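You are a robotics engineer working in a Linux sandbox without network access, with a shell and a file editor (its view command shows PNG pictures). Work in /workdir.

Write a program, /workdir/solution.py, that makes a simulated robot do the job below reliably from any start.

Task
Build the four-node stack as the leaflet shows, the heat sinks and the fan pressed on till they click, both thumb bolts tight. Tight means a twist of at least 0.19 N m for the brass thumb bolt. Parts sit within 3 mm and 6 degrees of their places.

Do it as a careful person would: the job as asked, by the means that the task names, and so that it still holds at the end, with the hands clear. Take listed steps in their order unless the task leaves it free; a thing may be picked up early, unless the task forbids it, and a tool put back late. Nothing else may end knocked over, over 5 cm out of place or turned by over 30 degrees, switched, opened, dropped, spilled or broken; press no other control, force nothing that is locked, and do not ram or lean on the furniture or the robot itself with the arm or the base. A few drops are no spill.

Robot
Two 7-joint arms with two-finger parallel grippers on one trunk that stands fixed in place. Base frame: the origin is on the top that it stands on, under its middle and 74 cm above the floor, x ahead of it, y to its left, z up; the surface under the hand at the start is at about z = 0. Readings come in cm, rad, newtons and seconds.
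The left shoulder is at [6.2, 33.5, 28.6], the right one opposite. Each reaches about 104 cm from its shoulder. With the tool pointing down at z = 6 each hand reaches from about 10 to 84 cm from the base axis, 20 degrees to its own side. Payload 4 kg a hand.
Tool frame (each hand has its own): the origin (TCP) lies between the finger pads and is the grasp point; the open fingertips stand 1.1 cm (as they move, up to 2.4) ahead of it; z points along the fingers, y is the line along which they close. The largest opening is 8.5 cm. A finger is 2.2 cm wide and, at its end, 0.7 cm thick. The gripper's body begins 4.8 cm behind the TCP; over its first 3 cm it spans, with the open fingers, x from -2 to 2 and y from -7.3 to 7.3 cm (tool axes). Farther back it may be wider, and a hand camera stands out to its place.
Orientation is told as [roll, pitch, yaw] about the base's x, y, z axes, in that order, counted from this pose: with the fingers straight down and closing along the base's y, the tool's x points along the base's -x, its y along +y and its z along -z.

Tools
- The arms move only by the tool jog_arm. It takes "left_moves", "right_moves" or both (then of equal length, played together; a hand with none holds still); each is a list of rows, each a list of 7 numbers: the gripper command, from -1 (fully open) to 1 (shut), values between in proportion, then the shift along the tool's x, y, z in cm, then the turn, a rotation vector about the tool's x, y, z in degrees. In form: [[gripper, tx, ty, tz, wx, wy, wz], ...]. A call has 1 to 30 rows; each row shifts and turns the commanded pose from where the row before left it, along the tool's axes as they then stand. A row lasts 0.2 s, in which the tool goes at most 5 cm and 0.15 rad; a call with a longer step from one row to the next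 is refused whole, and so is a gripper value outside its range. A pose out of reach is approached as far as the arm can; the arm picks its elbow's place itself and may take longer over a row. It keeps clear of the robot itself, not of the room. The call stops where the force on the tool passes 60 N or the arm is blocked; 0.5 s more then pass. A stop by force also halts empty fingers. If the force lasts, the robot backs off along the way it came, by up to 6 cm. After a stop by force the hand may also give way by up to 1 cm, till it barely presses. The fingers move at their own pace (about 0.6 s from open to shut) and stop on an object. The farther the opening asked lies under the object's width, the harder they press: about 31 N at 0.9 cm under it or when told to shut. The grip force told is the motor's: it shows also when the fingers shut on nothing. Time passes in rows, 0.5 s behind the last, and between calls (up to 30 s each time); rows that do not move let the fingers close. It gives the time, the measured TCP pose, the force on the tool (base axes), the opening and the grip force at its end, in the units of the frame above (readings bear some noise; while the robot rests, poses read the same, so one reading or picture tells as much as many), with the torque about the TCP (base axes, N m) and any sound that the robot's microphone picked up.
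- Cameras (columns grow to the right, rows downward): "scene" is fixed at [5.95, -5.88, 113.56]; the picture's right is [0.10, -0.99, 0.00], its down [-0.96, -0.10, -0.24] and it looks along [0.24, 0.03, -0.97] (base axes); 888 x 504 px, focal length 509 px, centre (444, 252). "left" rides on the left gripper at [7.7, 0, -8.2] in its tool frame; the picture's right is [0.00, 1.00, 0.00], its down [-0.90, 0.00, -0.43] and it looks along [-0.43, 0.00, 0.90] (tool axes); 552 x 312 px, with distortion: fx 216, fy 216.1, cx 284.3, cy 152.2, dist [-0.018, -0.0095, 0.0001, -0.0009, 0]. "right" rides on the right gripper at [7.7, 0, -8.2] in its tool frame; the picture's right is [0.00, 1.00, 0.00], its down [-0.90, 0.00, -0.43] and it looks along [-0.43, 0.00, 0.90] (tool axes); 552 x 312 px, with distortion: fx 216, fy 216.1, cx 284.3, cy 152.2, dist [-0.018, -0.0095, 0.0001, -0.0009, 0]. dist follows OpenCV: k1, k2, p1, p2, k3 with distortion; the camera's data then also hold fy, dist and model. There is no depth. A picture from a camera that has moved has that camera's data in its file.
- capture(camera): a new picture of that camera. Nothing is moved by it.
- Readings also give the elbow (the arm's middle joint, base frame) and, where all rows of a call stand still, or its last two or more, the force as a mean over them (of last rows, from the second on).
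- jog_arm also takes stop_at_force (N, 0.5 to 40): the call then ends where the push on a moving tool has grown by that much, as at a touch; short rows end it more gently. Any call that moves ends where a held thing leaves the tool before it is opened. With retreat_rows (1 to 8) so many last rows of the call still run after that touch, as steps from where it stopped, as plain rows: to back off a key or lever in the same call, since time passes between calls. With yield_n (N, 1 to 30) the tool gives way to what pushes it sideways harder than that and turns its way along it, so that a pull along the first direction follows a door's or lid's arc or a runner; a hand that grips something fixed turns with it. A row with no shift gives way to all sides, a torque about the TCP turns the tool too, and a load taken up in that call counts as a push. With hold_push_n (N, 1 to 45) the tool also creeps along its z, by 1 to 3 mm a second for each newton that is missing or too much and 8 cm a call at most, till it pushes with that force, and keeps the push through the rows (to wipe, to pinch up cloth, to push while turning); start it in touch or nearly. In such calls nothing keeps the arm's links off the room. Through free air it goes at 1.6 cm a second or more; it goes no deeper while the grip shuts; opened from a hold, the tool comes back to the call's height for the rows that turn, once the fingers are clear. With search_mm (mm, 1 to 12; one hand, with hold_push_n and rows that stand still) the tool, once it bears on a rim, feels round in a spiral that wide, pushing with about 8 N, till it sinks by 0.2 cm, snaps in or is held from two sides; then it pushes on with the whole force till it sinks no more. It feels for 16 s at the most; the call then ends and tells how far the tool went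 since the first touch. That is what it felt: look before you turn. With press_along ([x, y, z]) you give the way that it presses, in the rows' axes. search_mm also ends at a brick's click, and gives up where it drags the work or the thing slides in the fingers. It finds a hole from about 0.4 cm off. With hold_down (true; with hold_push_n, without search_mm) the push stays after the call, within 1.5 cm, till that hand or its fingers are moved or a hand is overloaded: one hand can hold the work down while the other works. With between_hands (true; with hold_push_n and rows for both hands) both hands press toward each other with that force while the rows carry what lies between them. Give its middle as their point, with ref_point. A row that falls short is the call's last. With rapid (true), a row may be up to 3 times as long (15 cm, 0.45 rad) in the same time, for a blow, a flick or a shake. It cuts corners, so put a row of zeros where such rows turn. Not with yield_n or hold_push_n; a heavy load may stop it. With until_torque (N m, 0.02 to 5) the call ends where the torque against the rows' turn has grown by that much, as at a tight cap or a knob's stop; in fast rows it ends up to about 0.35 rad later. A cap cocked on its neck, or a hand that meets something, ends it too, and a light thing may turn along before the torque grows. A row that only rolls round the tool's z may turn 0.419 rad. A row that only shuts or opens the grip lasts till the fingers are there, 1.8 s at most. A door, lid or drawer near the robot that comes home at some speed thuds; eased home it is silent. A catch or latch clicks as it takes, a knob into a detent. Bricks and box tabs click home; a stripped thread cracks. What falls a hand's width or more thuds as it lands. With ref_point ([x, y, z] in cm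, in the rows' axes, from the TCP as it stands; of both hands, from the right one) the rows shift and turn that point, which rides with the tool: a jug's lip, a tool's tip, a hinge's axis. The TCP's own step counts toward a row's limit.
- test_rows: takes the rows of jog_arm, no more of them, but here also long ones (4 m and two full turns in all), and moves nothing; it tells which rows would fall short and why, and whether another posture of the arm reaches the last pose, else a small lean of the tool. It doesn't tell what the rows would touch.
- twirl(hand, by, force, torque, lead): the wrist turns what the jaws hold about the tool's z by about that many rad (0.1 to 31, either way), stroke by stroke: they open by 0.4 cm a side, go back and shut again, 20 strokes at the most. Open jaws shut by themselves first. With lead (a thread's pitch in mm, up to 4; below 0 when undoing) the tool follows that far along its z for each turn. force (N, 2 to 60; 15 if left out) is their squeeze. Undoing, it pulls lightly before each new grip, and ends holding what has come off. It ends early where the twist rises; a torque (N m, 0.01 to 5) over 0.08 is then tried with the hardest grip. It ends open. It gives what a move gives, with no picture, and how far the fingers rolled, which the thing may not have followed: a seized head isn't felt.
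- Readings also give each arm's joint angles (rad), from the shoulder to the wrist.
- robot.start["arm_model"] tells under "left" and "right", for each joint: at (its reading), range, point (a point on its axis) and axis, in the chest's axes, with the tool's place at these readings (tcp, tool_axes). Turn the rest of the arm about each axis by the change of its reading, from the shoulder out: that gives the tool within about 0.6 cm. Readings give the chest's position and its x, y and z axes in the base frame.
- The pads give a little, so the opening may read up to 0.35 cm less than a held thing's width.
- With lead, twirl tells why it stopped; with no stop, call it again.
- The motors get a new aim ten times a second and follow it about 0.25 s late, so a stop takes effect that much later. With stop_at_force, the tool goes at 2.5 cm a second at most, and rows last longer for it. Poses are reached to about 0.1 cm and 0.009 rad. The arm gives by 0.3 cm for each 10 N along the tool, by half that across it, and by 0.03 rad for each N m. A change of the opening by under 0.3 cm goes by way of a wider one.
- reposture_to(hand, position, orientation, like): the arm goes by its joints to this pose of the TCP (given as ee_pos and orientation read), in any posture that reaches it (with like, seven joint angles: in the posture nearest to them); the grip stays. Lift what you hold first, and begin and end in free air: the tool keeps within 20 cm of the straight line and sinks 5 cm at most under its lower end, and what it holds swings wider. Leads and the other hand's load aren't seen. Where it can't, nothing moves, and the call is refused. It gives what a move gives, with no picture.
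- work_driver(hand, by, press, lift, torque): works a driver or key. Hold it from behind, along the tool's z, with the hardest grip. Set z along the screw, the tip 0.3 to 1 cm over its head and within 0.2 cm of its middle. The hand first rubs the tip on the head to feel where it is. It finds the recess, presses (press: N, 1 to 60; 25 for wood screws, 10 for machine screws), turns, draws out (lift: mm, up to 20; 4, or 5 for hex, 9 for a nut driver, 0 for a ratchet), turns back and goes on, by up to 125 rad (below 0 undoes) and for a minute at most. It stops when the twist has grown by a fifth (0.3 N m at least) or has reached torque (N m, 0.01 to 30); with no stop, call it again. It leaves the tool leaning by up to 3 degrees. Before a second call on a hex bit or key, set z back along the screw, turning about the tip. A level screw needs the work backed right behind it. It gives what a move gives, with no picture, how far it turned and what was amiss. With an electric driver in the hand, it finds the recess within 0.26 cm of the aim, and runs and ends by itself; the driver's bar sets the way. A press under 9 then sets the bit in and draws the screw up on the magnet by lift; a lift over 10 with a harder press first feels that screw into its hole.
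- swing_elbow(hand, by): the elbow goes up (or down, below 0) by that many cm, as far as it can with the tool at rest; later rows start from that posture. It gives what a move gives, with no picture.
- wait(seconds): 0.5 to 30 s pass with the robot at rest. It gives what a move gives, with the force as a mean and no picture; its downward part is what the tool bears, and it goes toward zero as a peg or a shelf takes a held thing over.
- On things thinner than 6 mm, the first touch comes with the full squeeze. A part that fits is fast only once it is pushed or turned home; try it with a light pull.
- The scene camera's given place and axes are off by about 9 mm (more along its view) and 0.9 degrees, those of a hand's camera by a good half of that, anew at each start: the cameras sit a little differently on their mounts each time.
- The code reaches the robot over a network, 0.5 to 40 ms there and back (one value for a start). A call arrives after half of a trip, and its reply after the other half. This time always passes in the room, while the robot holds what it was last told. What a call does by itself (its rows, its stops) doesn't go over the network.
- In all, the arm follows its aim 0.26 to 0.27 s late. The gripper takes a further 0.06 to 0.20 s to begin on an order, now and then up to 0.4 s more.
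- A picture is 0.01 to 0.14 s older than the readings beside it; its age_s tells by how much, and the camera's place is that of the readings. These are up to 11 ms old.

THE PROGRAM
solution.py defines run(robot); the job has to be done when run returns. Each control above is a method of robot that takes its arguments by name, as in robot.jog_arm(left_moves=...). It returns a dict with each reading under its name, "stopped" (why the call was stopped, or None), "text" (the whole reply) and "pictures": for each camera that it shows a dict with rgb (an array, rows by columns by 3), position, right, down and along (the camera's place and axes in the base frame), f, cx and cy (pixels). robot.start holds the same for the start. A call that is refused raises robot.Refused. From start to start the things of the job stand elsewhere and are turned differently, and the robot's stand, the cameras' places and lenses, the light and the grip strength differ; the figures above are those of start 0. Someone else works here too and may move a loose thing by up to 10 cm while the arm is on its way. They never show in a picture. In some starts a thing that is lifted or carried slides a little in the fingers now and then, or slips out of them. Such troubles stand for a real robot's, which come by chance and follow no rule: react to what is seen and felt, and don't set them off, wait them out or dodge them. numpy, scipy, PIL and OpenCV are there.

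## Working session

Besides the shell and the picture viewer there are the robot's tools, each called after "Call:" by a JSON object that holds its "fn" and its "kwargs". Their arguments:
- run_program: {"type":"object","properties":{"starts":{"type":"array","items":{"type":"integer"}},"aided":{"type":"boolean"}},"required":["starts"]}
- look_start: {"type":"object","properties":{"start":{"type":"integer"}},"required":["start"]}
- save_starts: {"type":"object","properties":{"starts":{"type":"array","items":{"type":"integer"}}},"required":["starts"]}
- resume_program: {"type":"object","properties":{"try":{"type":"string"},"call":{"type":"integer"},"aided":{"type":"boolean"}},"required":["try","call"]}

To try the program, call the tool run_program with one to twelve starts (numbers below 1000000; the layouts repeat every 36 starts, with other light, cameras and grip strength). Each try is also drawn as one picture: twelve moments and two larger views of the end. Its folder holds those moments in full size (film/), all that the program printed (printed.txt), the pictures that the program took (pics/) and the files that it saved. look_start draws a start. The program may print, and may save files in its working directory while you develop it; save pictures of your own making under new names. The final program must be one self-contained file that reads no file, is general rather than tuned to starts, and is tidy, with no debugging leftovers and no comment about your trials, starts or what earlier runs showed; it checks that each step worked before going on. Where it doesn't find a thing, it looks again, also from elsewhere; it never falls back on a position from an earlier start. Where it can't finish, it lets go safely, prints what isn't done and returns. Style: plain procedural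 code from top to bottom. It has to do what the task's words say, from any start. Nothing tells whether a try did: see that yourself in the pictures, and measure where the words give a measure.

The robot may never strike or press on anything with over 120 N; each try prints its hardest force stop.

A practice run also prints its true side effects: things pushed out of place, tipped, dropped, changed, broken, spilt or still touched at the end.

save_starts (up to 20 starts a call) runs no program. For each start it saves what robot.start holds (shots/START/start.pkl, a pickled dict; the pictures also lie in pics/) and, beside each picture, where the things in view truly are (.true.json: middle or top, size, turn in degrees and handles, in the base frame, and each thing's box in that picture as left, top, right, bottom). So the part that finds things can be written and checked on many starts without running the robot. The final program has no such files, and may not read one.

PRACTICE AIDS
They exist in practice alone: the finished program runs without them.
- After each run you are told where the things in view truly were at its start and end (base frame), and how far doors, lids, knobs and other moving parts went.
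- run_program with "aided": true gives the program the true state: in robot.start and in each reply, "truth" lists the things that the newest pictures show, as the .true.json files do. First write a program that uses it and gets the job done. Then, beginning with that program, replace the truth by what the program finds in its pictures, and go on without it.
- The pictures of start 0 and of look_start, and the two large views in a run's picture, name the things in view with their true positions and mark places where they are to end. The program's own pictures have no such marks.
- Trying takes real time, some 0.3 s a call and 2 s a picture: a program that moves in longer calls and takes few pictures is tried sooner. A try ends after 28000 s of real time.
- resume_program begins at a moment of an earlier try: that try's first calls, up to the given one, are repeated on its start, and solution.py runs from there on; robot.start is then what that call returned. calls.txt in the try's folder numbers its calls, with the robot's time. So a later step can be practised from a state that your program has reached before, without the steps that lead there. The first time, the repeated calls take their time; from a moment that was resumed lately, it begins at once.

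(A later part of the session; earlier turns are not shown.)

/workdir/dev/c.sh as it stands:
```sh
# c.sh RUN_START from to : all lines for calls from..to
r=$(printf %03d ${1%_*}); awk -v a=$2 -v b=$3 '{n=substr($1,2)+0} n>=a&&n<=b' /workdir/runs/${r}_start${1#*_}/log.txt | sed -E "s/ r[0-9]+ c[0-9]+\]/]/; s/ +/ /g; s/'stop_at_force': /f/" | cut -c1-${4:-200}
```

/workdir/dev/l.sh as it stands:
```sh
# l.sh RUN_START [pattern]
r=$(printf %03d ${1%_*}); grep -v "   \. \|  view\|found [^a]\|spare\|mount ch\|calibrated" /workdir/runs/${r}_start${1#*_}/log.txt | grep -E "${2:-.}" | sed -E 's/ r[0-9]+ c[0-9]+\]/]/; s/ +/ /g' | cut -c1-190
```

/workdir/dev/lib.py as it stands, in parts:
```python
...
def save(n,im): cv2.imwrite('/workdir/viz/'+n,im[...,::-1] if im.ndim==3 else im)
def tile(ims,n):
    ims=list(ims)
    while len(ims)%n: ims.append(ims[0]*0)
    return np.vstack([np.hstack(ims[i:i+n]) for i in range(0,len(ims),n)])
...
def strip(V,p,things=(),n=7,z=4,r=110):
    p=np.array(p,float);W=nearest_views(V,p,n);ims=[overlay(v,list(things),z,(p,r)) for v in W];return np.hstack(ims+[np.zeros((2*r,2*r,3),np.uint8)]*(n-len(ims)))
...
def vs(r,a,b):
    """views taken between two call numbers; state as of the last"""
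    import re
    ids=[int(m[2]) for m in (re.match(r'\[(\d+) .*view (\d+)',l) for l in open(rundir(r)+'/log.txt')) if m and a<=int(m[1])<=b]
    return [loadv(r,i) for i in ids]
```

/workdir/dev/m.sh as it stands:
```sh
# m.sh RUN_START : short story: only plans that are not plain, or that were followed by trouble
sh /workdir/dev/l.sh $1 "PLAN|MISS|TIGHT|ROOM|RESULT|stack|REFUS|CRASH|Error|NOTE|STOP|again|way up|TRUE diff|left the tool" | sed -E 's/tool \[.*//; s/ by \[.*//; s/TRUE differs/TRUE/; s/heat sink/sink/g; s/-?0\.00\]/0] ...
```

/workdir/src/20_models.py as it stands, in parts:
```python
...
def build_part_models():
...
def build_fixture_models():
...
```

Call:
{"fn": "run_program", "kwargs": {"starts": [129,139,131,106,78,80,91,97,87,84,73,75], "aided": true}}

```text
start 129: the program ran to its end; ended at 2735 s after 1191 calls; force stops 0; side effects: none; picture: runs/025_start129/film.png
truly, at the start (base frame, cm): stack base middle [24.6, -18.5, 1.0], turned -94.0 degrees; blue deck middle [35.5, 11.6, 1.7], turned -88.0 degrees; silver drive middle [41.9, -29.2, 1.6], turned -1.0 degrees; green deck middle [18.7, -2.6, 1.7], turned -89.0 degrees; silver drive middle [61.9, -43.7, 1.1], turned 163.0 degrees; yellow deck middle [17.2, 12.2, 1.7], turned -93.0 degrees; node board middle [23.8, -33.7, 2.4], turned -23.0 degrees; silver drive middle [41.7, -37.2, 1.6], turned -1.0 degrees; red deck middle [39.6, -4.8, 1.7], turned 84.0 degrees; node board middle [11.9, -19.3, 0.8], turned 71.0 degrees; silver drive middle [63.8, -49.8, 1.1], turned -137.0 degrees; white roof middle [39.4, -19.8, 0.6], turned -5.0 degrees; black heat sink middle [39.2, -62.7, 0.7], turned 151.0 degrees; black heat sink middle [54.9, -49.7, 0.7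], turned 44.0 degrees; black heat sink middle [26.3, -58.1, 0.7], turned -40.0 degrees; black heat sink middle [52.0, -55.8, 0.7], turned -30.0 degrees
truly, at the end (base frame, cm): stack base middle [24.6, -18.5, 1.0], turned -94.0 degrees; blue deck middle [24.6, -18.6, 3.1], turned -94.0 degrees; node board middle [22.9, -18.5, 8.6], turned -94.0 degrees; green deck middle [24.5, -18.6, 5.9], turned -94.0 degrees; node board middle [22.8, -18.6, 11.4], turned -95.0 degrees; yellow deck middle [24.5, -18.6, 8.7], turned -95.0 degrees; node board middle [22.9, -18.5, 3.0], turned -94.0 degrees; red deck middle [24.5, -18.6, 11.5], turned -95.0 degrees; node board middle [22.8, -18.5, 5.8], turned -94.0 degrees; white roof middle [24.5, -18.6, 13.2], turned -95.0 degrees; black heat sink middle [22.9, -17.3, 11.6], turned 85.0 degrees; roof fan middle [24.5, -18.7, 14.0], turned 175.0 degrees; brass thumb bolt middle [40.2, -48.3, 7.8], turned -79.0 degrees; brass thumb bolt middle [41.1, -53.3, 7.8], turned -79.0 degrees
Not done: fit the fan, fit the bolt, fit the bolt, tighten a bolt, tighten a bolt

start 139: the program ran to its end; ended at 1861 s after 829 calls; force stops 0; side effects: none; picture: runs/025_start139/film.png
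truly, at the start (base frame, cm): stack base middle [27.2, -0.8, 1.0], turned -88.0 degrees; blue deck middle [44.1, 31.2, 1.7], turned -82.0 degrees; node board middle [24.4, -15.8, 2.4], turned -135.0 degrees; silver drive middle [46.2, -10.5, 1.6], turned 0.0 degrees; green deck middle [25.7, 15.9, 1.7], turned -119.0 degrees; node board middle [26.6, -32.7, 2.8], turned 76.0 degrees; silver drive middle [46.2, -14.5, 1.6], turned 0.0 degrees; yellow deck middle [21.5, 32.8, 1.7], turned 172.0 degrees; node board middle [44.4, -1.2, 1.9], turned 93.0 degrees; silver drive middle [40.4, -17.5, 1.1], turned 95.0 degrees; red deck middle [41.7, 16.8, 1.7], turned -88.0 degrees; node board middle [45.8, -39.2, 0.8], turned 84.0 degrees; silver drive middle [41.7, -28.3, 1.1], turned 61.0 degrees; white roof middle [44.1, 2.1, 0.6], turned -94.0 degrees; black heat sink middle [47.9, -30.0, 0.7], turned 126.0 degrees; black heat sink middle [54.6, -40.6, 0.7], turned 80.0 degrees
truly, at the end (base frame, cm): stack base middle [27.1, -0.9, 1.0], turned -88.0 degrees; blue deck middle [27.2, -0.8, 3.1], turned -88.0 degrees; green deck middle [27.2, -0.8, 5.9], turned -88.0 degrees; yellow deck middle [27.2, -0.8, 8.7], turned -88.0 degrees; red deck middle [27.2, -0.8, 11.5], turned -88.0 degrees; node board middle [25.5, -0.8, 11.4], turned -88.0 degrees; white roof middle [27.2, -0.8, 13.1], turned -88.0 degrees; black heat sink middle [25.5, 0.4, 11.6], turned -88.0 degrees; roof fan middle [27.2, -0.8, 13.9], turned -178.0 degrees; brass thumb bolt middle [31.4, 4.5, 8.1], turned -103.0 degrees; brass thumb bolt middle [22.9, -6.3, 8.1], turned 125.0 degrees
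The stack is built and both bolts are tight.

start 131: the program ran to its end; ended at 2239 s after 1033 calls; force stops 0; side effects: none; picture: runs/025_start131/film.png
truly, at the start (base frame, cm): stack base middle [25.8, 1.3, 1.0], turned -66.0 degrees; blue deck middle [44.8, 31.3, 1.7], turned -67.0 degrees; node board middle [17.1, -16.2, 1.2], turned -69.0 degrees; silver drive middle [66.2, -27.9, 1.1], turned 1.0 degrees; green deck middle [19.0, 17.8, 1.7], turned 4.0 degrees; node board middle [16.1, -32.5, 1.8], turned 101.0 degrees; silver drive middle [52.9, -18.6, 1.1], turned 94.0 degrees; yellow deck middle [20.8, 34.7, 1.7], turned -81.0 degrees; node board middle [30.1, -18.6, 2.4], turned -29.0 degrees; silver drive middle [62.4, -39.6, 1.1], turned -155.0 degrees; red deck middle [45.1, 15.0, 1.7], turned -100.0 degrees; node board middle [35.6, -33.2, 2.1], turned -96.0 degrees; silver drive middle [46.1, -32.8, 1.1], turned 48.0 degrees; white roof middle [46.1, -0.1, 0.6], turned -84.0 degrees; black heat sink middle [59.9, -33.2, 0.7], turned 126.0 degrees; black heat sink middle [50.9, -39.7, 0.7], turned -1.0 degrees
truly, at the end (base frame, cm): stack base middle [25.8, 1.3, 1.0], turned -66.0 degrees; blue deck middle [25.8, 1.3, 3.1], turned -66.0 degrees; green deck middle [25.7, 1.3, 5.9], turned -66.0 degrees; node board middle [24.2, 0.6, 11.4], turned -66.0 degrees; yellow deck middle [25.7, 1.3, 8.7], turned -66.0 degrees; red deck middle [25.7, 1.3, 11.5], turned -66.0 degrees; white roof middle [25.7, 1.3, 13.1], turned -66.0 degrees; black heat sink middle [23.7, 1.7, 11.6], turned -66.0 degrees; roof fan middle [25.7, 1.3, 13.9], turned -66.0 degrees; brass thumb bolt middle [27.7, 7.9, 8.1], turned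 -92.0 degrees; brass thumb bolt middle [23.9, -5.4, 8.1], turned -94.0 degrees
The stack is built and both bolts are tight.

start 106: the program ran to its end; ended at 2477 s after 1049 calls; force stops 0; side effects: none; picture: runs/025_start106/film.png
truly, at the start (base frame, cm): stack base middle [21.0, -22.1, 1.0], turned 70.0 degrees; blue deck middle [40.1, 11.8, 1.7], turned -94.0 degrees; node board middle [25.8, -37.4, 2.4], turned -90.0 degrees; silver drive middle [46.2, -30.5, 1.6], turned 0.0 degrees; green deck middle [22.0, -4.2, 1.7], turned -87.0 degrees; node board middle [21.6, -49.2, 2.2], turned 101.0 degrees; silver drive middle [46.2, -34.5, 1.6], turned 0.0 degrees; yellow deck middle [11.3, 14.7, 1.7], turned 95.0 degrees; node board middle [36.5, -38.2, 2.4], turned 15.0 degrees; silver drive middle [57.9, -57.7, 1.1], turned 74.0 degrees; red deck middle [40.0, -3.4, 1.7], turned -91.0 degrees; node board middle [38.1, -20.5, 1.6], turned 30.0 degrees; silver drive middle [46.2, -42.5, 1.6], turned 0.0 degrees; white roof middle [44.8, -18.1, 0.6], turned 80.0 degrees; black heat sink middle [15.4, -35.3, 0.7], turned -148.0 degrees; black heat sink middle [22.6, -59.4, 0.7], turned 10.0 degrees
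truly, at the end (base frame, cm): stack base middle [25.1, -19.8, 1.0], turned 72.0 degrees; blue deck middle [25.1, -19.8, 3.1], turned 72.0 degrees; green deck middle [25.0, -19.8, 5.9], turned 72.0 degrees; node board middle [26.6, -20.2, 11.4], turned 72.0 degrees; yellow deck middle [25.0, -19.8, 8.7], turned 72.0 degrees; red deck middle [25.0, -19.7, 11.5], turned 72.0 degrees; silver drive middle [21.2, -18.6, 11.2], turned 72.0 degrees; white roof middle [43.5, 8.2, 6.0], turned 155.0 degrees; black heat sink middle [26.2, -21.4, 11.6], turned -108.0 degrees; roof fan middle [55.7, 9.0, 1.0], turned -98.0 degrees; brass thumb bolt middle [47.0, -48.1, 7.8], turned -92.0 degrees; brass thumb bolt middle [46.7, -53.2, 7.8], turned -92.0 degrees
Not done: fit the roof, fit the fan, fit the bolt, fit the bolt, tighten a bolt, tighten a bolt

start 78: the program ran to its end; ended at 1871 s after 942 calls; force stops 0; side effects: none; picture: runs/025_start78/film.png
truly, at the start (base frame, cm): stack base middle [24.6, -5.4, 1.0], turned -92.0 degrees; blue deck middle [41.9, 26.5, 1.7], turned -85.0 degrees; node board middle [28.2, -44.1, 0.8], turned 3.0 degrees; silver drive middle [47.6, -43.2, 1.1], turned -66.0 degrees; green deck middle [23.4, 10.2, 1.7], turned -102.0 degrees; node board middle [16.6, -28.9, 0.8], turned -111.0 degrees; silver drive middle [62.7, -33.1, 1.1], turned 179.0 degrees; yellow deck middle [23.6, 26.0, 1.7], turned -24.0 degrees; node board middle [37.0, -5.3, 1.8], turned 95.0 degrees; silver drive middle [47.8, -22.1, 1.6], turned 0.0 degrees; red deck middle [43.3, 11.6, 1.7], turned -92.0 degrees; node board middle [65.0, -40.7, 0.8], turned -179.0 degrees; silver drive middle [47.7, -26.1, 1.6], turned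 0.0 degrees; white roof middle [41.8, -4.5, 0.6], turned -92.0 degrees; black heat sink middle [42.2, -39.9, 0.7], turned 24.0 degrees; black heat sink middle [39.0, -47.7, 0.7], turned -6.0 degrees
truly, at the end (base frame, cm): stack base middle [24.6, -5.4, 1.0], turned -92.0 degrees; blue deck middle [24.7, -5.4, 3.1], turned -92.0 degrees; green deck middle [24.7, -5.5, 5.9], turned -92.0 degrees; yellow deck middle [24.7, -5.5, 8.7], turned -92.0 degrees; red deck middle [24.7, -5.5, 11.5], turned -92.0 degrees; white roof middle [24.8, -5.6, 13.2], turned -92.0 degrees; roof fan middle [24.8, -5.6, 13.9], turned 88.0 degrees; brass thumb bolt middle [29.4, -0.4, 8.6], turned -174.0 degrees; brass thumb bolt middle [54.7, -31.6, 7.8], turned -58.0 degrees
Not done: fit the bolt, tighten a bolt, tighten a bolt

start 80: the program ran to its end; ended at 1624 s after 772 calls; force stops 0; side effects: none; picture: runs/025_start80/film.png
truly, at the start (base frame, cm): stack base middle [29.9, -0.1, 1.0], turned -84.0 degrees; blue deck middle [44.3, 30.7, 1.7], turned -92.0 degrees; node board middle [17.3, 0.6, 0.8], turned -100.0 degrees; silver drive middle [45.5, -11.3, 1.6], turned 4.0 degrees; green deck middle [12.1, 15.0, 1.7], turned -57.0 degrees; silver drive middle [45.8, -15.3, 1.6], turned 4.0 degrees; yellow deck middle [28.8, 22.7, 1.7], turned -98.0 degrees; node board middle [45.3, -0.3, 1.9], turned -160.0 degrees; silver drive middle [28.6, -38.5, 1.1], turned -139.0 degrees; red deck middle [42.3, 15.4, 1.7], turned -88.0 degrees; node board middle [44.6, -36.9, 0.8], turned -152.0 degrees; silver drive middle [46.3, -23.3, 1.6], turned 4.0 degrees; white roof middle [44.7, 0.5, 0.6], turned -92.0 degrees; black heat sink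 middle [50.0, -29.5, 0.7], turned 37.0 degrees; black heat sink middle [67.3, -30.3, 0.7], turned 175.0 degrees; black heat sink middle [54.5, -42.0, 0.7], turned -105.0 degrees
truly, at the end (base frame, cm): stack base middle [29.9, -0.2, 1.0], turned -83.0 degrees; blue deck middle [29.9, -0.2, 3.1], turned -84.0 degrees; node board middle [28.2, -0.4, 3.0], turned -83.0 degrees; green deck middle [29.9, -0.2, 5.9], turned -84.0 degrees; node board middle [28.2, -0.4, 11.4], turned -83.0 degrees; yellow deck middle [29.9, -0.1, 8.7], turned -83.0 degrees; node board middle [28.2, -0.4, 5.8], turned -84.0 degrees; red deck middle [29.9, -0.1, 11.5], turned -83.0 degrees; node board middle [28.2, -0.4, 8.6], turned -83.0 degrees; white roof middle [29.9, -0.1, 13.1], turned -83.0 degrees; black heat sink middle [28.1, 0.9, 11.6], turned 97.0 degrees; roof fan middle [29.9, -0.1, 13.9], turned 6.0 degrees; brass thumb bolt middle [33.7, 5.6, 8.1], turned -98.0 degrees; brass thumb bolt middle [26.0, -5.9, 8.1], turned -96.0 degrees
The stack is built and both bolts are tight.

start 91: the program ran to its end; ended at 1728 s after 827 calls; force stops 0; side effects: none; picture: runs/025_start91/film.png
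truly, at the start (base frame, cm): stack base middle [20.4, -45.0, 1.0], turned -73.0 degrees; blue deck middle [31.1, -12.4, 1.7], turned -87.0 degrees; silver drive middle [41.2, -55.5, 1.6], turned 0.0 degrees; green deck middle [21.8, -28.5, 1.7], turned -92.0 degrees; node board middle [39.5, -75.2, 0.8], turned -27.0 degrees; silver drive middle [41.2, -59.5, 1.6], turned 0.0 degrees; yellow deck middle [2.2, -15.8, 1.7], turned -5.0 degrees; node board middle [6.6, -73.3, 2.2], turned -125.0 degrees; silver drive middle [59.1, -76.0, 1.1], turned -112.0 degrees; red deck middle [42.4, -26.7, 1.7], turned -91.0 degrees; node board middle [40.2, -43.8, 1.9], turned 102.0 degrees; silver drive middle [41.2, -67.5, 1.6], turned 0.0 degrees; white roof middle [38.6, -42.8, 0.6], turned -63.0 degrees; black heat sink middle [26.6, -86.3, 0.7], turned 39.0 degrees; black heat sink middle [55.5, -84.2, 0.7], turned -163.0 degrees; black heat sink middle [36.6, -83.6, 0.7], turned -56.0 degrees
truly, at the end (base frame, cm): stack base middle [20.5, -45.2, 1.0], turned -73.0 degrees; blue deck middle [20.6, -45.2, 3.1], turned -73.0 degrees; node board middle [19.0, -45.8, 3.0], turned -73.0 degrees; silver drive middle [24.4, -44.0, 11.2], turned -73.0 degrees; green deck middle [20.6, -45.2, 5.9], turned -73.0 degrees; node board middle [19.1, -45.8, 11.4], turned -72.0 degrees; yellow deck middle [20.6, -45.2, 8.7], turned -73.0 degrees; node board middle [19.1, -45.8, 5.8], turned -73.0 degrees; red deck middle [20.6, -45.2, 11.5], turned -73.0 degrees; node board middle [19.1, -45.8, 8.6], turned -73.0 degrees; white roof middle [20.6, -45.2, 13.1], turned -73.0 degrees; black heat sink middle [18.6, -44.6, 3.2], turned 108.0 degrees; roof fan middle [20.6, -45.2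, 13.9], turned -163.0 degrees; brass thumb bolt middle [23.2, -38.8, 8.1], turned 54.0 degrees; brass thumb bolt middle [17.9, -51.5, 8.1], turned 113.0 degrees
The stack is built and both bolts are tight.

start 97: the program ran to its end; ended at 2461 s after 1127 calls; force stops 0; side effects: none; picture: runs/025_start97/film.png
truly, at the start (base frame, cm): stack base middle [23.9, -16.8, 1.0], turned 116.0 degrees; blue deck middle [43.6, 16.1, 1.7], turned -93.0 degrees; node board middle [18.7, -39.9, 2.3], turned -55.0 degrees; silver drive middle [44.6, -28.4, 1.6], turned -1.0 degrees; green deck middle [25.8, 0.7, 1.7], turned 167.0 degrees; node board middle [21.8, -54.6, 0.8], turned 34.0 degrees; silver drive middle [45.3, -46.6, 1.1], turned -160.0 degrees; yellow deck middle [27.1, 16.5, 1.7], turned -80.0 degrees; node board middle [45.8, -53.8, 2.0], turned 12.0 degrees; silver drive middle [61.1, -51.2, 1.1], turned 89.0 degrees; red deck middle [45.6, 0.7, 1.7], turned 65.0 degrees; node board middle [35.3, -32.1, 2.4], turned -95.0 degrees; silver drive middle [44.5, -40.4, 1.6], turned -1.0 degrees; white roof middle [41.7, -17.8, 0.6], turned -102.0 degrees; black heat sink middle [64.2, -43.1, 0.7], turned 150.0 degrees; black heat sink middle [34.5, -53.6, 0.7], turned -98.0 degrees
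truly, at the end (base frame, cm): stack base middle [23.9, -16.8, 1.0], turned 115.0 degrees; blue deck middle [23.9, -16.8, 3.1], turned 115.0 degrees; green deck middle [23.9, -16.8, 5.9], turned 115.0 degrees; yellow deck middle [24.0, -16.8, 8.7], turned 115.0 degrees; node board middle [25.5, -16.1, 11.4], turned 115.0 degrees; red deck middle [24.0, -16.8, 11.5], turned 115.0 degrees; white roof middle [24.0, -16.8, 13.1], turned 115.0 degrees; black heat sink middle [26.1, -17.2, 11.6], turned -66.0 degrees; roof fan middle [24.0, -16.8, 13.9], turned -155.0 degrees; brass thumb bolt middle [22.1, -23.5, 8.1], turned 97.0 degrees; brass thumb bolt middle [25.7, -10.2, 8.1], turned 102.0 degrees
The stack is built and both bolts are tight.

start 87: the program ran to its end; ended at 4201 s after 1705 calls; force stops 0; side effects: none; picture: runs/025_start87/film.png
truly, at the start (base frame, cm): stack base middle [30.8, -38.4, 1.0], turned -89.0 degrees; blue deck middle [40.5, -8.2, 1.7], turned -95.0 degrees; node board middle [30.6, -54.5, 2.6], turned -121.0 degrees; silver drive middle [53.3, -81.3, 1.1], turned 51.0 degrees; green deck middle [29.1, -22.9, 1.7], turned -92.0 degrees; node board middle [15.7, -48.2, 0.8], turned -40.0 degrees; silver drive middle [47.4, -53.5, 1.6], turned 4.0 degrees; yellow deck middle [18.4, -5.8, 1.7], turned -83.0 degrees; node board middle [42.5, -39.3, 1.9], turned -89.0 degrees; silver drive middle [49.6, -71.8, 1.1], turned -106.0 degrees; red deck middle [41.7, -23.2, 1.7], turned -88.0 degrees; node board middle [30.9, -78.2, 1.2], turned 57.0 degrees; silver drive middle [12.7, -69.2, 1.1], turned 71.0 degrees; white roof middle [44.7, -39.5, 0.6], turned -92.0 degrees; black heat sink middle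 [36.2, -80.2, 0.7], turned -73.0 degrees; black heat sink middle [13.9, -81.0, 0.7], turned -180.0 degrees
truly, at the end (base frame, cm): stack base middle [30.8, -38.4, 1.0], turned -89.0 degrees; blue deck middle [30.7, -38.4, 3.1], turned -89.0 degrees; node board middle [28.9, -38.6, 11.4], turned -89.0 degrees; silver drive middle [34.5, -38.4, 11.2], turned -89.0 degrees; green deck middle [30.7, -38.4, 5.9], turned -89.0 degrees; node board middle [29.0, -38.5, 5.8], turned -89.0 degrees; yellow deck middle [30.7, -38.5, 8.7], turned -89.0 degrees; node board middle [29.0, -38.5, 3.0], turned -89.0 degrees; red deck middle [30.7, -38.5, 11.5], turned -89.0 degrees; node board middle [28.9, -38.6, 8.6], turned -89.0 degrees; white roof middle [44.7, -39.5, 0.6], turned -92.0 degrees; roof fan middle [53.6, -11.2, 1.0], turned 107.0 degrees; brass thumb bolt middle [58.3, -69.0, 7.8], turned -118.0 degrees; brass thumb bolt middle [55.8, -73.5, 7.8], turned -118.0 degrees; stack leaflet middle [64.4, -40.8, 13.3], turned -90.0 degrees; drive holder middle [47.5, -55.5, 0.7], turned -86.0 degrees

start 84: the program ran to its end; ended at 1609 s after 723 calls; force stops 0; side effects: none; picture: runs/025_start84/film.png
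truly, at the start (base frame, cm): stack base middle [23.0, -14.6, 1.0], turned -89.0 degrees; blue deck middle [37.5, 17.8, 1.7], turned -91.0 degrees; node board middle [17.1, -28.9, 2.4], turned 103.0 degrees; silver drive middle [60.0, -42.4, 1.1], turned -155.0 degrees; green deck middle [14.8, 1.9, 1.7], turned -101.0 degrees; node board middle [15.6, -42.5, 2.0], turned -150.0 degrees; silver drive middle [42.0, -28.5, 1.6], turned 1.0 degrees; yellow deck middle [22.7, 17.0, 1.7], turned -93.0 degrees; node board middle [30.4, -28.0, 2.1], turned 23.0 degrees; silver drive middle [35.4, -37.9, 0.6], turned 94.0 degrees; red deck middle [33.8, 0.7, 1.7], turned -92.0 degrees; node board middle [38.3, -49.6, 2.0], turned -110.0 degrees; silver drive middle [58.3, -53.2, 1.1], turned 35.0 degrees; white roof middle [41.2, -14.6, 0.6], turned -94.0 degrees; black heat sink middle [61.3, -47.7, 0.7], turned -86.0 degrees; black heat sink middle [20.1, -53.1, 0.7], turned 96.0 degrees
truly, at the end (base frame, cm): 
Not done: fit the red deck, fit the board, fit the drive, fit the heat sink, fit the roof, fit the fan, fit the bolt, fit the bolt, tighten a bolt, tighten a bolt

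start 73: the program ran to its end; ended at 1473 s after 672 calls; force stops 0; side effects: none; picture: runs/025_start73/film.png
truly, at the start (base frame, cm): stack base middle [28.4, 0.4, 1.0], turned -87.0 degrees; blue deck middle [41.5, 32.5, 1.7], turned -92.0 degrees; node board middle [34.5, -33.2, 2.4], turned 163.0 degrees; silver drive middle [64.1, -30.6, 1.1], turned -155.0 degrees; green deck middle [22.0, 18.0, 1.7], turned -91.0 degrees; node board middle [22.0, -30.4, 2.1], turned 120.0 degrees; silver drive middle [46.2, -14.5, 1.6], turned 0.0 degrees; yellow deck middle [20.9, 33.4, 1.7], turned -122.0 degrees; node board middle [47.1, -4.4, 2.0], turned -145.0 degrees; silver drive middle [45.3, -36.0, 1.1], turned 177.0 degrees; red deck middle [36.6, 16.2, 1.7], turned -81.0 degrees; node board middle [17.4, -16.3, 0.8], turned 85.0 degrees; silver drive middle [46.4, -28.6, 1.1], turned 31.0 degrees; white roof middle [43.8, 0.8, 0.6], turned -85.0 degrees; black heat sink middle [26.2, -40.6, 0.7], turned 59.0 degrees; black heat sink middle [59.1, -39.6, 0.7], turned -131.0 degrees
truly, at the end (base frame, cm): stack base middle [28.4, 0.5, 1.0], turned -87.0 degrees; blue deck middle [28.4, 0.5, 3.1], turned -87.0 degrees; green deck middle [28.4, 0.5, 5.9], turned -87.0 degrees; node board middle [26.7, 0.4, 11.4], turned -87.0 degrees; yellow deck middle [28.4, 0.5, 8.7], turned -87.0 degrees; red deck middle [28.4, 0.5, 11.5], turned -87.0 degrees; white roof middle [28.4, 0.5, 13.1], turned -87.0 degrees; black heat sink middle [26.6, 1.6, 11.6], turned 93.0 degrees; roof fan middle [28.4, 0.5, 13.9], turned 3.0 degrees; brass thumb bolt middle [32.5, 5.9, 8.1], turned -103.0 degrees; brass thumb bolt middle [24.2,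 -5.0, 8.1], turned -103.0 degrees
The stack is built and both bolts are tight.

start 75: the program ran to its end; ended at 1807 s after 832 calls; force stops 0; side effects: none; picture: runs/025_start75/film.png
truly, at the start (base frame, cm): stack base middle [27.7, -3.3, 1.0], turned -84.0 degrees; blue deck middle [49.5, 31.4, 1.7], turned 1.0 degrees; node board middle [15.7, -23.4, 0.8], turned -14.0 degrees; silver drive middle [52.0, -19.2, 1.1], turned -89.0 degrees; green deck middle [14.2, 14.5, 1.7], turned 28.0 degrees; node board middle [44.0, -40.8, 0.8], turned 9.0 degrees; silver drive middle [66.1, -30.6, 1.1], turned -8.0 degrees; yellow deck middle [22.5, 34.4, 1.7], turned -89.0 degrees; node board middle [35.8, -21.6, 2.4], turned -104.0 degrees; silver drive middle [46.6, -30.8, 1.1], turned -167.0 degrees; red deck middle [44.0, 16.5, 1.7], turned -94.0 degrees; node board middle [26.4, -17.5, 2.4], turned 104.0 degrees; silver drive middle [46.0, -23.2, 1.6], turned 0.0 degrees; white roof middle [45.0, -0.1, 0.6], turned -14.0 degrees; black heat sink middle [35.7, -38.5, 0.7], turned 123.0 degrees; black heat sink middle [44.4, -35.3, 0.7], turned -98.0 degrees
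truly, at the end (base frame, cm): stack base middle [27.6, -3.4, 1.0], turned -84.0 degrees; blue deck middle [27.6, -3.3, 3.1], turned -84.0 degrees; node board middle [25.9, -3.5, 8.6], turned -84.0 degrees; green deck middle [27.6, -3.3, 5.9], turned -84.0 degrees; node board middle [25.9, -3.5, 11.4], turned -84.0 degrees; yellow deck middle [27.6, -3.3, 8.7], turned -84.0 degrees; node board middle [25.9, -3.5, 3.0], turned -84.0 degrees; red deck middle [27.6, -3.3, 11.5], turned -84.0 degrees; node board middle [25.9, -3.5, 5.8], turned -84.0 degrees; white roof middle [27.6, -3.3, 13.1], turned -84.0 degrees; black heat sink middle [25.8, -2.3, 11.6], turned 96.0 degrees; roof fan middle [27.6, -3.3, 13.9], turned -174.0 degrees; brass thumb bolt middle [31.5, 2.3, 8.1], turned -168.0 degrees; brass thumb bolt middle [23.7, -9.0, 8.1], turned 142.0 degrees
The stack is built and both bolts are tight.
```

```bash
cd /workdir; for s in 129 139 131 106 78 80 91 97 87 84 73 75; do echo -n "$s:$(grep -c 'NOTE DROP' runs/025_start$s/log.txt)+$(grep -c 'left the tool' runs/025_start$s/log.txt) "; done; echo; echo == 84; sh dev/m.sh 25_84 110 | grep -v "way up" | head -30; echo == 129;  sh dev/m.sh 25_129 110 | grep -v "way up" | awk '/fan|roof/{f=1} f' | head -30
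```

```text
129:4+1 139:3+1 131:8+0 106:5+0 78:5+1 80:5+0 91:3+0 97:5+0 87:4+0 84:3+0 73:2+0 75:3+0 
== 84
[60] TRUE drive [60.0, -42.4, 1.1] -155.0 0
[68]   ag drive 13 0.14 [60.01 -42.43 0] y24
[77]   ag drive 27 0.18 [59.99 -42.41 0] y25
[89]   ag drive 8 0.21 [60.02 -42.42 0] y25
[89] ROOM 4.63 30 None
[252] PLAN sink seat right 4.1 [33.02 -52.59 0] y69 
[260] NOTE DROP sink [33.00 -52.62 6.07] y69 tilt 0.1
[264] MISS
[274]   ag sink 13 0.35 [33.12 -52.60 0] y72
[344] PLAN drive seat right 3.6 [58.35 -53.24 0] y34 
[354] NOTE DROP drive [34.62 -16.22 15.28] y-60 tilt 2.3
[358] MISS
[361] TRUE drive [38.5, -19.2, 1.8] -76.0 90
[367]   ag drive 13 0.27 [37.48 -19.44 1.86] y103 tilt 94.5
[373] PLAN drive detour right 7.9 [34.34 -38.04 0.55] y94 tilt 90.0 to [16.28 11.20 0] y-85 
[395]   ag drive 13 0.2 [16.26 11.15 -0.13] y93 tilt 1.8
[402] PLAN drive detour right 12.7 [37.48 -19.44 1.86] y103 tilt 94.5 to [38.46 13.06 0.55] y134 tilt 90.0 
[424]   ag drive 13 0.38 [38.39 13.19 0.63] y134 tilt 89.9
[430] PLAN drive detour left 8.4 [38.39 13.19 0.63] y134 tilt 89.9 to [42.51 9.60 0] y128 
[456]   ag drive 13 0.21 [42.57 9.62 0.17] y128 tilt 0.1
[482] PLAN sink look right 1.9 [37.92 -47.32 0] y65 
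[493]   ag sink 13 0.42 [37.95 -47.34 0] y66
[516] PLAN red deck seat left 0.3 [33.81 0.70 0] y-92 
[528] NOTE DROP red deck [28.76 -8.36 13.51] y-90 tilt 0.1
[532] MISS
[541]   ag red deck 13 0.52 [40.37 -12.39 3.51] y-98 tilt 175.2
[550]   ag red deck 27 0.56 [40.37 -12.39 3.51] y-98 tilt 175.2
[559]   ag red deck 8 0.52 [40.35 -12.39 3.51] y-98 tilt 175.2
[559] NOTE survey for red deck 30
[612] NOTE survey for red deck 30
== 129
[804] PLAN fan seat left 1.2 [48.65 15.06 0] y55 
[814] NOTE DROP fan [24.55 -18.64 18.98] y-94 tilt 0.1
[818] MISS
[827]   ag fan 13 0.42 [24.50 -18.70 14.98] y-4 tilt 179.6
[827] NOTE survey for fan 30
[881] NOTE candidate fan 0.07 [24.47 -18.50 17.24] y84 tilt 177.8
[891]   ag fan 13 0.1 [23.05 -22.32 14.88] y-4 tilt 83.5
[900]   ag fan 27 0.1 [24.43 -18.88 16.98] y175 tilt 177.7
[909]   ag fan 8 0.09 [27.21 -20.35 14.88] y86 tilt 78.9
[909] NOTE candidate fan 0.07 [29.60 -17.13 4.55] y86 tilt 96.6
[918]   ag fan 13 0.1 [29.06 -19.68 4.23] y86 tilt 92.6
[927]   ag fan 27 0.13 [29.03 -19.41 4.06] y85 tilt 91.8
[936]   ag fan 8 0.1 [24.92 -13.66 13.04] y175 tilt 0.9
[936] NOTE survey for fan 30
[988] NOTE candidate fan 0.07 [31.53 -21.22 3.13] y83 tilt 106.1
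[1001]   ag fan 13 0.08 [39.67 -29.93 3.39] y179 tilt 78.4
[1010]   ag fan 27 0.11 [22.35 -25.50 6.15] y114 tilt 177.1
[1020]   ag fan 8 0.12 [25.19 -26.95 5.78] y176 tilt 176.1
[1020] NOTE candidate fan 0.07 [25.00 -13.46 13.34] y174 tilt 8.1
[1029]   ag fan 13 0.09 [27.72 -15.58 15.77] y84 tilt 84.6
[1038]   ag fan 27 0.1 [23.54 -19.03 16.77] y-2 tilt 178.1
[1047]   ag fan 8 0.08 [27.07 -11.80 2.50] y175 tilt 87.5
[1047] NOTE survey for fan 30
[1100] NOTE candidate fan 0.1 [31.06 -23.15 2.84] y85 tilt 100.1
[1111]   ag fan 13 0.08 [30.59 -17.90 4.53] y79 tilt 103.8
[1120]   ag fan 27 0.09 [24.91 -20.38 15.35] y-5 tilt 3.3
[1129]   ag fan 8 0.08 [28.06 -17.41 15.60] y85 tilt 94.1
[1129] NOTE candidate fan 0.08 [39.80 -40.55 3.15] y-1 tilt 78.2
[1140]   ag fan 13 0.06 [31.73 -44.14 4.39] y177 tilt 88.3
[1149]   ag fan 27 0.15 [25.01 -26.51 4.24] y174 tilt 87.1
```

```bash
cd /workdir; sh dev/c.sh 25_129 790 818 230 | grep -v "view\|repos"; echo == 106; sh dev/m.sh 25_106 110 | grep -v "way up" | awk '/roof/{f=1} f' | head -24; echo == 78;  sh dev/m.sh 25_78 110 | grep -v "way up" | awk '/red deck|roof|bolt/{f=1} f' | head -24;
```

```text
[790 1687s] last look roof 0.32 [ 0.03 0.41 -0. -0. -0. 0.18]
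[791 1687s] . jog_a l [ 39.4 -19.96 2.42] [ 0. 0. -94.8] F [ 0.2 -1. -0.4] o 6.48 {f6}
[792 1690s] . jog_a l [ 39.39 -19.97 2.43] [ 0. 0. -94.8] F [-0.6 0.1 -0.4] o 5.69 
[793 1692s] . jog_a l [ 39.31 -19.9 7.29] [ 0. -0.1 -94.8] F [-1.2 -0.3 -0.5] o 5.69 {f15}
[797 1702s] TRUE load roof off(tool mm) [0.49 0.22 0.1 ] tilt 0 0
[797 1702s] support red deck 0.45 0.4 [ 0.66 -0.37 -0. 0. -0. 0.05]
[797 1702s] in hand 0.31 [ 0.28 -0.09 -0.07 0.01 -0.06 0.05] 0.31 [ 0.31 -0.09 -0.13 0. -0.06 0.05] 
[798 1702s] . jog_a l [ 24.36 -18.53 16.05] [ 0.1 0.1 175.6] F [ 0.4 -1.1 0.4] o 5.69 {f6}
[799 1704s] . jog_a l [ 24.39 -18.59 15.01] [ 0. 0. 175.6] F [ 0.3 -0.8 0.2] o 5.69 {f4} TOUCH
[799 1707s] down [ 0.17 0.03 -0.03]
[800 1707s] . jog_a l [ 24.39 -18.6 15.01] [ 0. 0. 175.6] F [ 0.9 -0.4 0.9] o 5.69 {f4} TOUCH
[801 1708s] . jog_a l [ 24.39 -18.6 15. ] [ 0. 0. 175.6] F [ 0.6 0.1 -0.6] o 6.2 
[802 1709s] . jog_a l [ 24.34 -18.58 20.1 ] [ 0.1 0. 175.6] F [-0.5 -0.4 0.1] o 6.2 {f15}
[804 1713s] after roof 0.35 [ 0.08 0.2 0. -0. -0. -0.06]
[804 1713s] PLAN fan seat left 1.2 [48.65 15.06 -0.00] yaw 55.2 tilt 0.0 tool [0.00 -0.00 3.09] yaw -180.0 tilt 180.0 5.8 
[805 1713s] . jog_a l [ 24.34 -18.59 20.05] [ 0. 0. 175.6] F [ 0.1 0.3 -0.6] o 5.81 
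[809 1725s] last look fan 0.57 [ 0.44 -0.12 -0. -0. -0. 0.27]
[810 1725s] . jog_a l [48.67 15.03 3.18] [ 0.1 0.1 55.5] F [ 0.6 0.2 -0.3] o 5.81 {f6}
[811 1728s] . jog_a l [48.65 15.04 3.16] [ 0.1 0.1 55.5] F [-0.3 0. -0.4] o 5.0 
[812 1730s] . jog_a l [48.54 14.99 8.04] [ 0.1 0.1 55.5] F [-0.2 -0.7 0.2] o 5.0 {f15}
[814 1747s] NOTE DROP fan [24.55 -18.64 18.98] yaw -94.4 tilt 0.1
[815 1747s] . jog_a l [ 24.55 -18.58 22.18] [ 0.1 0.1 -94.4] F [-0.2 0.2 0.6] o 6.01 
[816 1748s] . jog_a l [ 24.55 -18.58 22.17] [ 0.1 0.1 -94.4] F [0.2 0.3 0.4] o 0.0 
[817 1750s] . jog_a l [ 24.55 -18.58 22.16] [ 0.1 0.1 -94.4] F [-0.3 -0.5 0.7] o 5.43 
[818 1751s] . jog_a l [ 24.57 -18.68 27.2 ] [ 0.2 0. -94.4] F [ 0.4 0.1 -0.7] o 5.43 {f15}
[818 1753s] MISS
== 106
[589] PLAN roof seat left 0.4 [44.71 -18.16 0] y80 
[599] NOTE DROP roof [31.75 -20.31 17.65] y75 tilt 0.2
[603] MISS
[612]   ag roof 13 0.59 [40.43 -21.57 1.10] y-102 tilt 180.0
[621]   ag roof 27 0.57 [40.42 -21.58 1.10] y-102 tilt 180.0
[630]   ag roof 8 0.52 [40.42 -21.57 1.10] y-102 tilt 180.0
[630] PLAN roof detour left 16.0 [40.42 -21.57 1.10] y-102 tilt 180.0 to [42.09 2.93 5.30] y14 tilt 62.0 
[654]   ag roof 13 0.05 [48.03 -5.06 4.43] y90 tilt 162.8
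[663]   ag roof 27 0.1 [49.81 24.31 1.75] y89 tilt 175.9
[672]   ag roof 8 0.07 [49.40 26.92 1.56] y-90 tilt 177.1
[724] NOTE candidate roof 0.08 [25.30 -18.46 13.72] y72 tilt 171.9
[733]   ag roof 13 0.07 [25.78 -21.09 13.83] y163 tilt 168.1
[742]   ag roof 27 0.11 [45.45 -35.80 1.25] y-90 tilt 6.9
[753]   ag roof 8 0.07 [46.21 -37.18 0.96] y-90 tilt 1.0
[753] NOTE candidate roof 0.08 [45.29 -31.82 1.27] y90 tilt 179.7
[762]   ag roof 13 0.07 [36.73 -38.57 3.88] y90 tilt 179.7
[771]   ag roof 27 0.09 [27.92 -21.76 10.09] y161 tilt 1.9
[780]   ag roof 8 0.06 [45.28 -31.80 1.23] y90 tilt 178.5
[780] NOTE survey for roof 30
[830] NOTE candidate roof 0.09 [45.82 -35.82 1.01] y-90 tilt 0.2
[841]   ag roof 13 0.09 [48.35 -33.90 1.30] y0 tilt 179.3
[850]   ag roof 27 0.09 [48.36 -33.90 1.30] y0 tilt 179.3
[859]   ag roof 8 0.08 [48.38 -33.91 1.30] y-0 tilt 179.3
[859] NOTE survey for roof 30
== 78
[65]   ag roof 13 0.27 [41.83 -4.51 0] y-92
[70] TRUE drive [62.7, -33.1, 1.1] 179.0 0
[76]   ag drive 13 0.25 [62.71 -33.07 0] y179
[76] ROOM 4.0 30 None
[115] PLAN drive seat left 1.0 [47.75 -22.11 0.50] y-0 
[123] NOTE DROP drive [35.29 -13.29 6.73] y-63 tilt 0.2
[127] MISS
[130] TRUE drive [35.2, -13.3, 1.1] -63.0 0
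[136]   ag drive 13 0.23 [35.29 -13.29 0] y117
[333] PLAN sink detour right 5.2 [39.11 -47.83 0] y173 to [30.71 17.52 0] y-67 
[342] NOTE DROP sink [49.17 -21.95 6.70] y-142 tilt 4.1
[349] TRUE sink [49.1, -21.8, 2.0] 35.0 0
[355]   ag sink 13 0.3 [49.17 -21.72 1.32] y35 tilt 2.6
[417] PLAN drive detour right 5.8 [62.71 -33.07 0] y179 to [44.59 12.83 0] y-168 
[437] TRUE drive [44.3, 12.8, 1.1] -168.0 0
[443]   ag drive 13 0.2 [44.34 12.92 0.01] y-167 tilt 0.1
[461] PLAN sink push right 9.5 [57.07 -44.07 0] y154 to [52.15 -44.94 0] y154 
[474] TRUE sink [52.6, -44.7, 0.7] -26.0 0
[481]   ag sink 13 0.33 [52.66 -44.82 0] y152
[481] PLAN sink detour left 8.8 [52.66 -44.82 0] y152 to [44.07 18.71 0] y-108 
[501] TRUE sink [44.1, 18.7, 0.7] 71.0 0
[507]   ag sink 13 0.43 [44.08 18.68 0] y71
[507] PLAN sink seat left 0.9 [44.08 18.68 0] y71 
[515] NOTE DROP sink [44.32 18.48 15.13] y71 tilt 0.3
```

```bash
cd /workdir; sh dev/m.sh 25_87 110 | grep -v "way up" | head -60
```

```text
[67]   ag roof 13 0.34 [44.67 -39.53 0] y-92
[67] ROOM 4.39 30 None
[102] PLAN drive seat right 1.3 [12.57 -69.19 0] y70 
[110] NOTE DROP drive [12.61 -69.45 5.69] y70 tilt 0.2
[114] MISS
[117] TRUE drive [12.7, -69.3, 1.1] 72.0 0
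[123]   ag drive 13 0.22 [12.64 -69.37 0] y72
[288] PLAN drive detour right 5.4 [49.52 -71.92 0] y73 to [44.85 -73.29 0] y68 
[303] TRUE drive [44.8, -73.3, 1.1] -111.0 0
[309]   ag drive 13 0.27 [44.68 -73.37 0] y69
[309] PLAN drive seat right 1.2 [44.68 -73.37 0] y69 
[317] NOTE DROP drive [42.19 -52.82 12.21] y-19 tilt 8.6
[321] MISS
[324] TRUE drive [38.2, -50.3, 1.1] -34.0 0
[330]   ag drive 13 0.22 [38.08 -50.36 0] y145
[393] PLAN board seat right 2.7 [30.58 -54.31 1.86] y-121 tilt 14.4 
[403] NOTE DROP board [31.32 -46.70 15.25] y-103 tilt 7.2
[407] MISS
[410] TRUE board [18.4, -49.7, 1.1] -9.0 7
[416]   ag board 13 0.14 [18.16 -49.79 0.19] y-9 tilt 6.0
[425]   ag board 27 0.21 [18.21 -49.81 0.19] y-9 tilt 6.0
[434]   ag board 8 0.23 [18.25 -49.80 0.19] y-9 tilt 6.0
[472] PLAN drive detour right 9.8 [53.16 -81.31 0] y51 to [11.30 -72.86 0] y2 
[481] MISS
[485] TRUE drive [54.1, -81.6, 1.1] 66.0 0
[493]   ag drive 13 0.24 [54.05 -81.58 0] y66
[493] PLAN drive detour right 10.0 [54.05 -81.58 0] y66 to [47.64 -24.36 0] y141 
[511] TRUE drive [47.6, -24.3, 1.1] 141.0 0
[517]   ag drive 13 0.22 [47.70 -24.15 -0.09] y142 tilt 6.9
[535] PLAN sink seat right 3.1 [64.25 -72.69 0] y102 
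[545] NOTE DROP sink [64.17 -72.72 6.44] y102
[549] MISS
[560]   ag sink 13 0.4 [66.53 -74.15 1.10] y171 tilt 90.0
[568] PLAN sink push right 11.2 [66.53 -74.15 1.10] y171 tilt 90.0 to [66.53 -79.15 1.10] y171 tilt 90.0 
[590]   ag sink 13 0.38 [62.18 -77.55 1.10] y172 tilt 90.0
[600] PLAN sink push right 15.1 [62.18 -77.55 1.10] y172 tilt 90.0 to [60.70 -77.81 1.10] y172 tilt 90.0 
[621]   ag sink 13 0.43 [60.25 -78.03 1.10] y173 tilt 90.0
[629] PLAN sink push right 16.8 [60.25 -78.03 1.10] y173 tilt 90.0 to [58.84 -78.54 1.10] y173 tilt 90.0 
[651]   ag sink 13 0.48 [58.40 -78.71 1.10] y172 tilt 90.0
[659] PLAN sink push right 15.1 [58.40 -78.71 1.10] y172 tilt 90.0 to [56.90 -78.71 1.10] y172 tilt 90.0 
[678]   ag sink 13 0.47 [56.71 -78.45 1.10] y166 tilt 90.0
[685] PLAN sink push right 41.9 [56.71 -78.45 1.10] y166 tilt 90.0 to [58.01 -79.20 1.10] y166 tilt 90.0 
[685] NOTE survey for sink 41.92
[737] NOTE candidate sink 0.12 [32.98 -32.65 5.35] y-20 tilt 91.2
[748]   ag sink 13 0.13 [32.10 -32.45 3.17] y-3 tilt 92.9
[757]   ag sink 27 0.18 [31.80 -32.83 5.13] y-178 tilt 87.7
[766]   ag sink 8 0.16 [32.59 -32.83 5.13] y-179 tilt 87.7
[766] NOTE candidate sink 0.11 [29.20 -39.62 11.08] y3 tilt 1.8
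[775]   ag sink 13 0.18 [29.12 -45.51 4.35] y-179 tilt 90.9
[784]   ag sink 27 0.17 [29.08 -45.50 4.35] y-179 tilt 90.9
[793]   ag sink 8 0.2 [28.85 -44.22 2.40] y0 tilt 90.2
[800] PLAN sink seat right 5.9 [28.85 -44.22 2.40] y0 tilt 90.2 SLANT 
[804] MISS
[813]   ag sink 13 0.23 [28.43 -44.26 2.40] y0 tilt 90.2
[822]   ag sink 27 0.21 [28.48 -44.23 2.40] y1 tilt 90.2
[832]   ag sink 8 0.2 [27.90 -44.25 2.40] y1 tilt 90.2
[840] PLAN sink seat right 7.8 [27.90 -44.25 2.40] y1 tilt 90.2 SLANT 
[849] MISS
[860]   ag sink 13 0.25 [32.41 -43.86 2.28] y12 tilt 30.5
[869]   ag sink 27 0.23 [33.03 -44.48 2.83] y-179 tilt 93.6
```

```bash
cd /workdir; sh dev/m.sh 25_78 110 | grep -v "way up" | awk '/^.515/{f=1} f' | head -24; sh dev/l.sh 25_78 "down|after|support|in hand" | awk '{n=substr($1,2)+0} n>515&&n<680' | cut -c1-110 | awk '!/down/||c++<14' 
```

```text
[515] NOTE DROP sink [44.32 18.48 15.13] y71 tilt 0.3
[519] MISS
[522] TRUE sink [44.2, 18.5, 0.7] 63.0 0
[528]   ag sink 13 0.42 [44.17 18.49 0] y63
[553] PLAN roof seat left 0.4 [41.83 -4.51 0] y-92 
[565] NOTE DROP roof [28.77 -5.94 17.50] y-87 tilt 0.2
[569] MISS
[578]   ag roof 13 0.3 [28.76 -5.91 12.91] y-87 tilt 3.5
[595] PLAN fan seat left 1.2 [60.69 22.19 0] y57 
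[604] NOTE DROP fan [61.03 22.15 14.75] y57 tilt 0.2
[608] MISS
[617]   ag fan 13 0.5 [61.02 22.14 0] y146
[654] PLAN bolt seat right 0.5 [54.61 -38.59 0.56] y-0 tilt 0.1 
[663] MISS
[672]   ag bolt 13 0.07 [43.79 -27.79 0.30] y85 tilt 86.0
[681]   ag bolt 27 0.04 [71.77 -27.29 0.30] y-87 tilt 86.0
[700]   ag bolt 8 0.04 [72.00 -27.30 0.30] y-87 tilt 86.0
[752] NOTE moved rack 0.54 [47.82 -20.19 0] y-0 [46.70 -17.40 0] y5
[752] NOTE moved holder 0.54 [54.59 -36.02 0] y91 [54.05 -29.02 0] y106
[752] NOTE survey for bolt 30
[807] NOTE survey for bolt 30
[859] NOTE survey for bolt 30
[911] NOTE candidate bolt 0.08 [29.95 -13.87 16.39] y178 tilt 88.7
[920]   ag bolt 13 0.06 [28.89 -13.66 16.40] y175 tilt 89.6
[548 1141s] support red deck 0.43 0.58 [-0.17 1.1 0. 0. -0. -0.04]
[548 1141s] in hand 0.3 [ 0.09 0.04 0.03 0. 0.11 -0.02] 0.31 [-0.81 0.08 1.1 -0. -0.03 -0. ] 
[550 1146s] down [-0.29 -0.53 0.07]
[588 1225s] support red deck 0.29 0.23 [ 0.35 0.98 0. 0. -0. 0.04]
[588 1225s] in hand 0.3 [ 0.29 -0.14 -0.53 -0. -0.04 0.03] 0.32 [ 0.44 -0.15 -0.9 0.03 0.06 0.06] 
[590 1230s] down [-0.17 0.06 0.05]
[595 1236s] after roof 0.34 [ 0.19 0.19 0. 0. -0. -0.19]
[630 1311s] support roof 0.38 0.45 [ 0.63 0.76 0. 0. -0. -0.12]
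[630 1311s] in hand 0.4 [ 0.09 -0.11 0.23 -0. 0.15 0.02] 0.43 [-0.37 -0.13 0.95 -0.02 -0.08 0.03] 
[632 1316s] down [0.63 0.12 0.78]
[648 1356s] support roof 0.34 0.5 [ 0.97 1.72 0. -0. -0. -0.23]
[648 1356s] in hand 0.27 [ 0.61 0.34 0.09 -0.14 -0.01 -0.01] 0.38 [-0.39 0.43 2.59 -0.13 0.06 -0.01] SLID
[650 1364s] down [-0.09 0.3 -0.67]
[654 1369s] after bolt 0.2 [-0.22 0.64 -0. 0. 0. 0. ]
```

```bash
cd /workdir; cat > /tmp/a.py <<'E'
exec(open('/workdir/dev/lib.py').read())
build_part_models();build_fixture_models()
R=[]
V=vs('25_129',819,827);R.append(strip(V,[24.5,-18.6,14],[],n=3,z=2,r=130))
V=vs('25_106',640,654);R.append(strip(V,[43.5,8.2,6],[],n=3,z=1,r=130))
V=vs('25_84',533,541);R.append(strip(V,[40.4,-12.4,3],[],n=3,z=2,r=130))
V=vs('25_87',670,678);R.append(strip(V,[56.7,-78.5,1],[],n=3,z=1,r=130))
save('a.png',tile(R,2))
E
python /tmp/a.py
```

```text
(no output)
```

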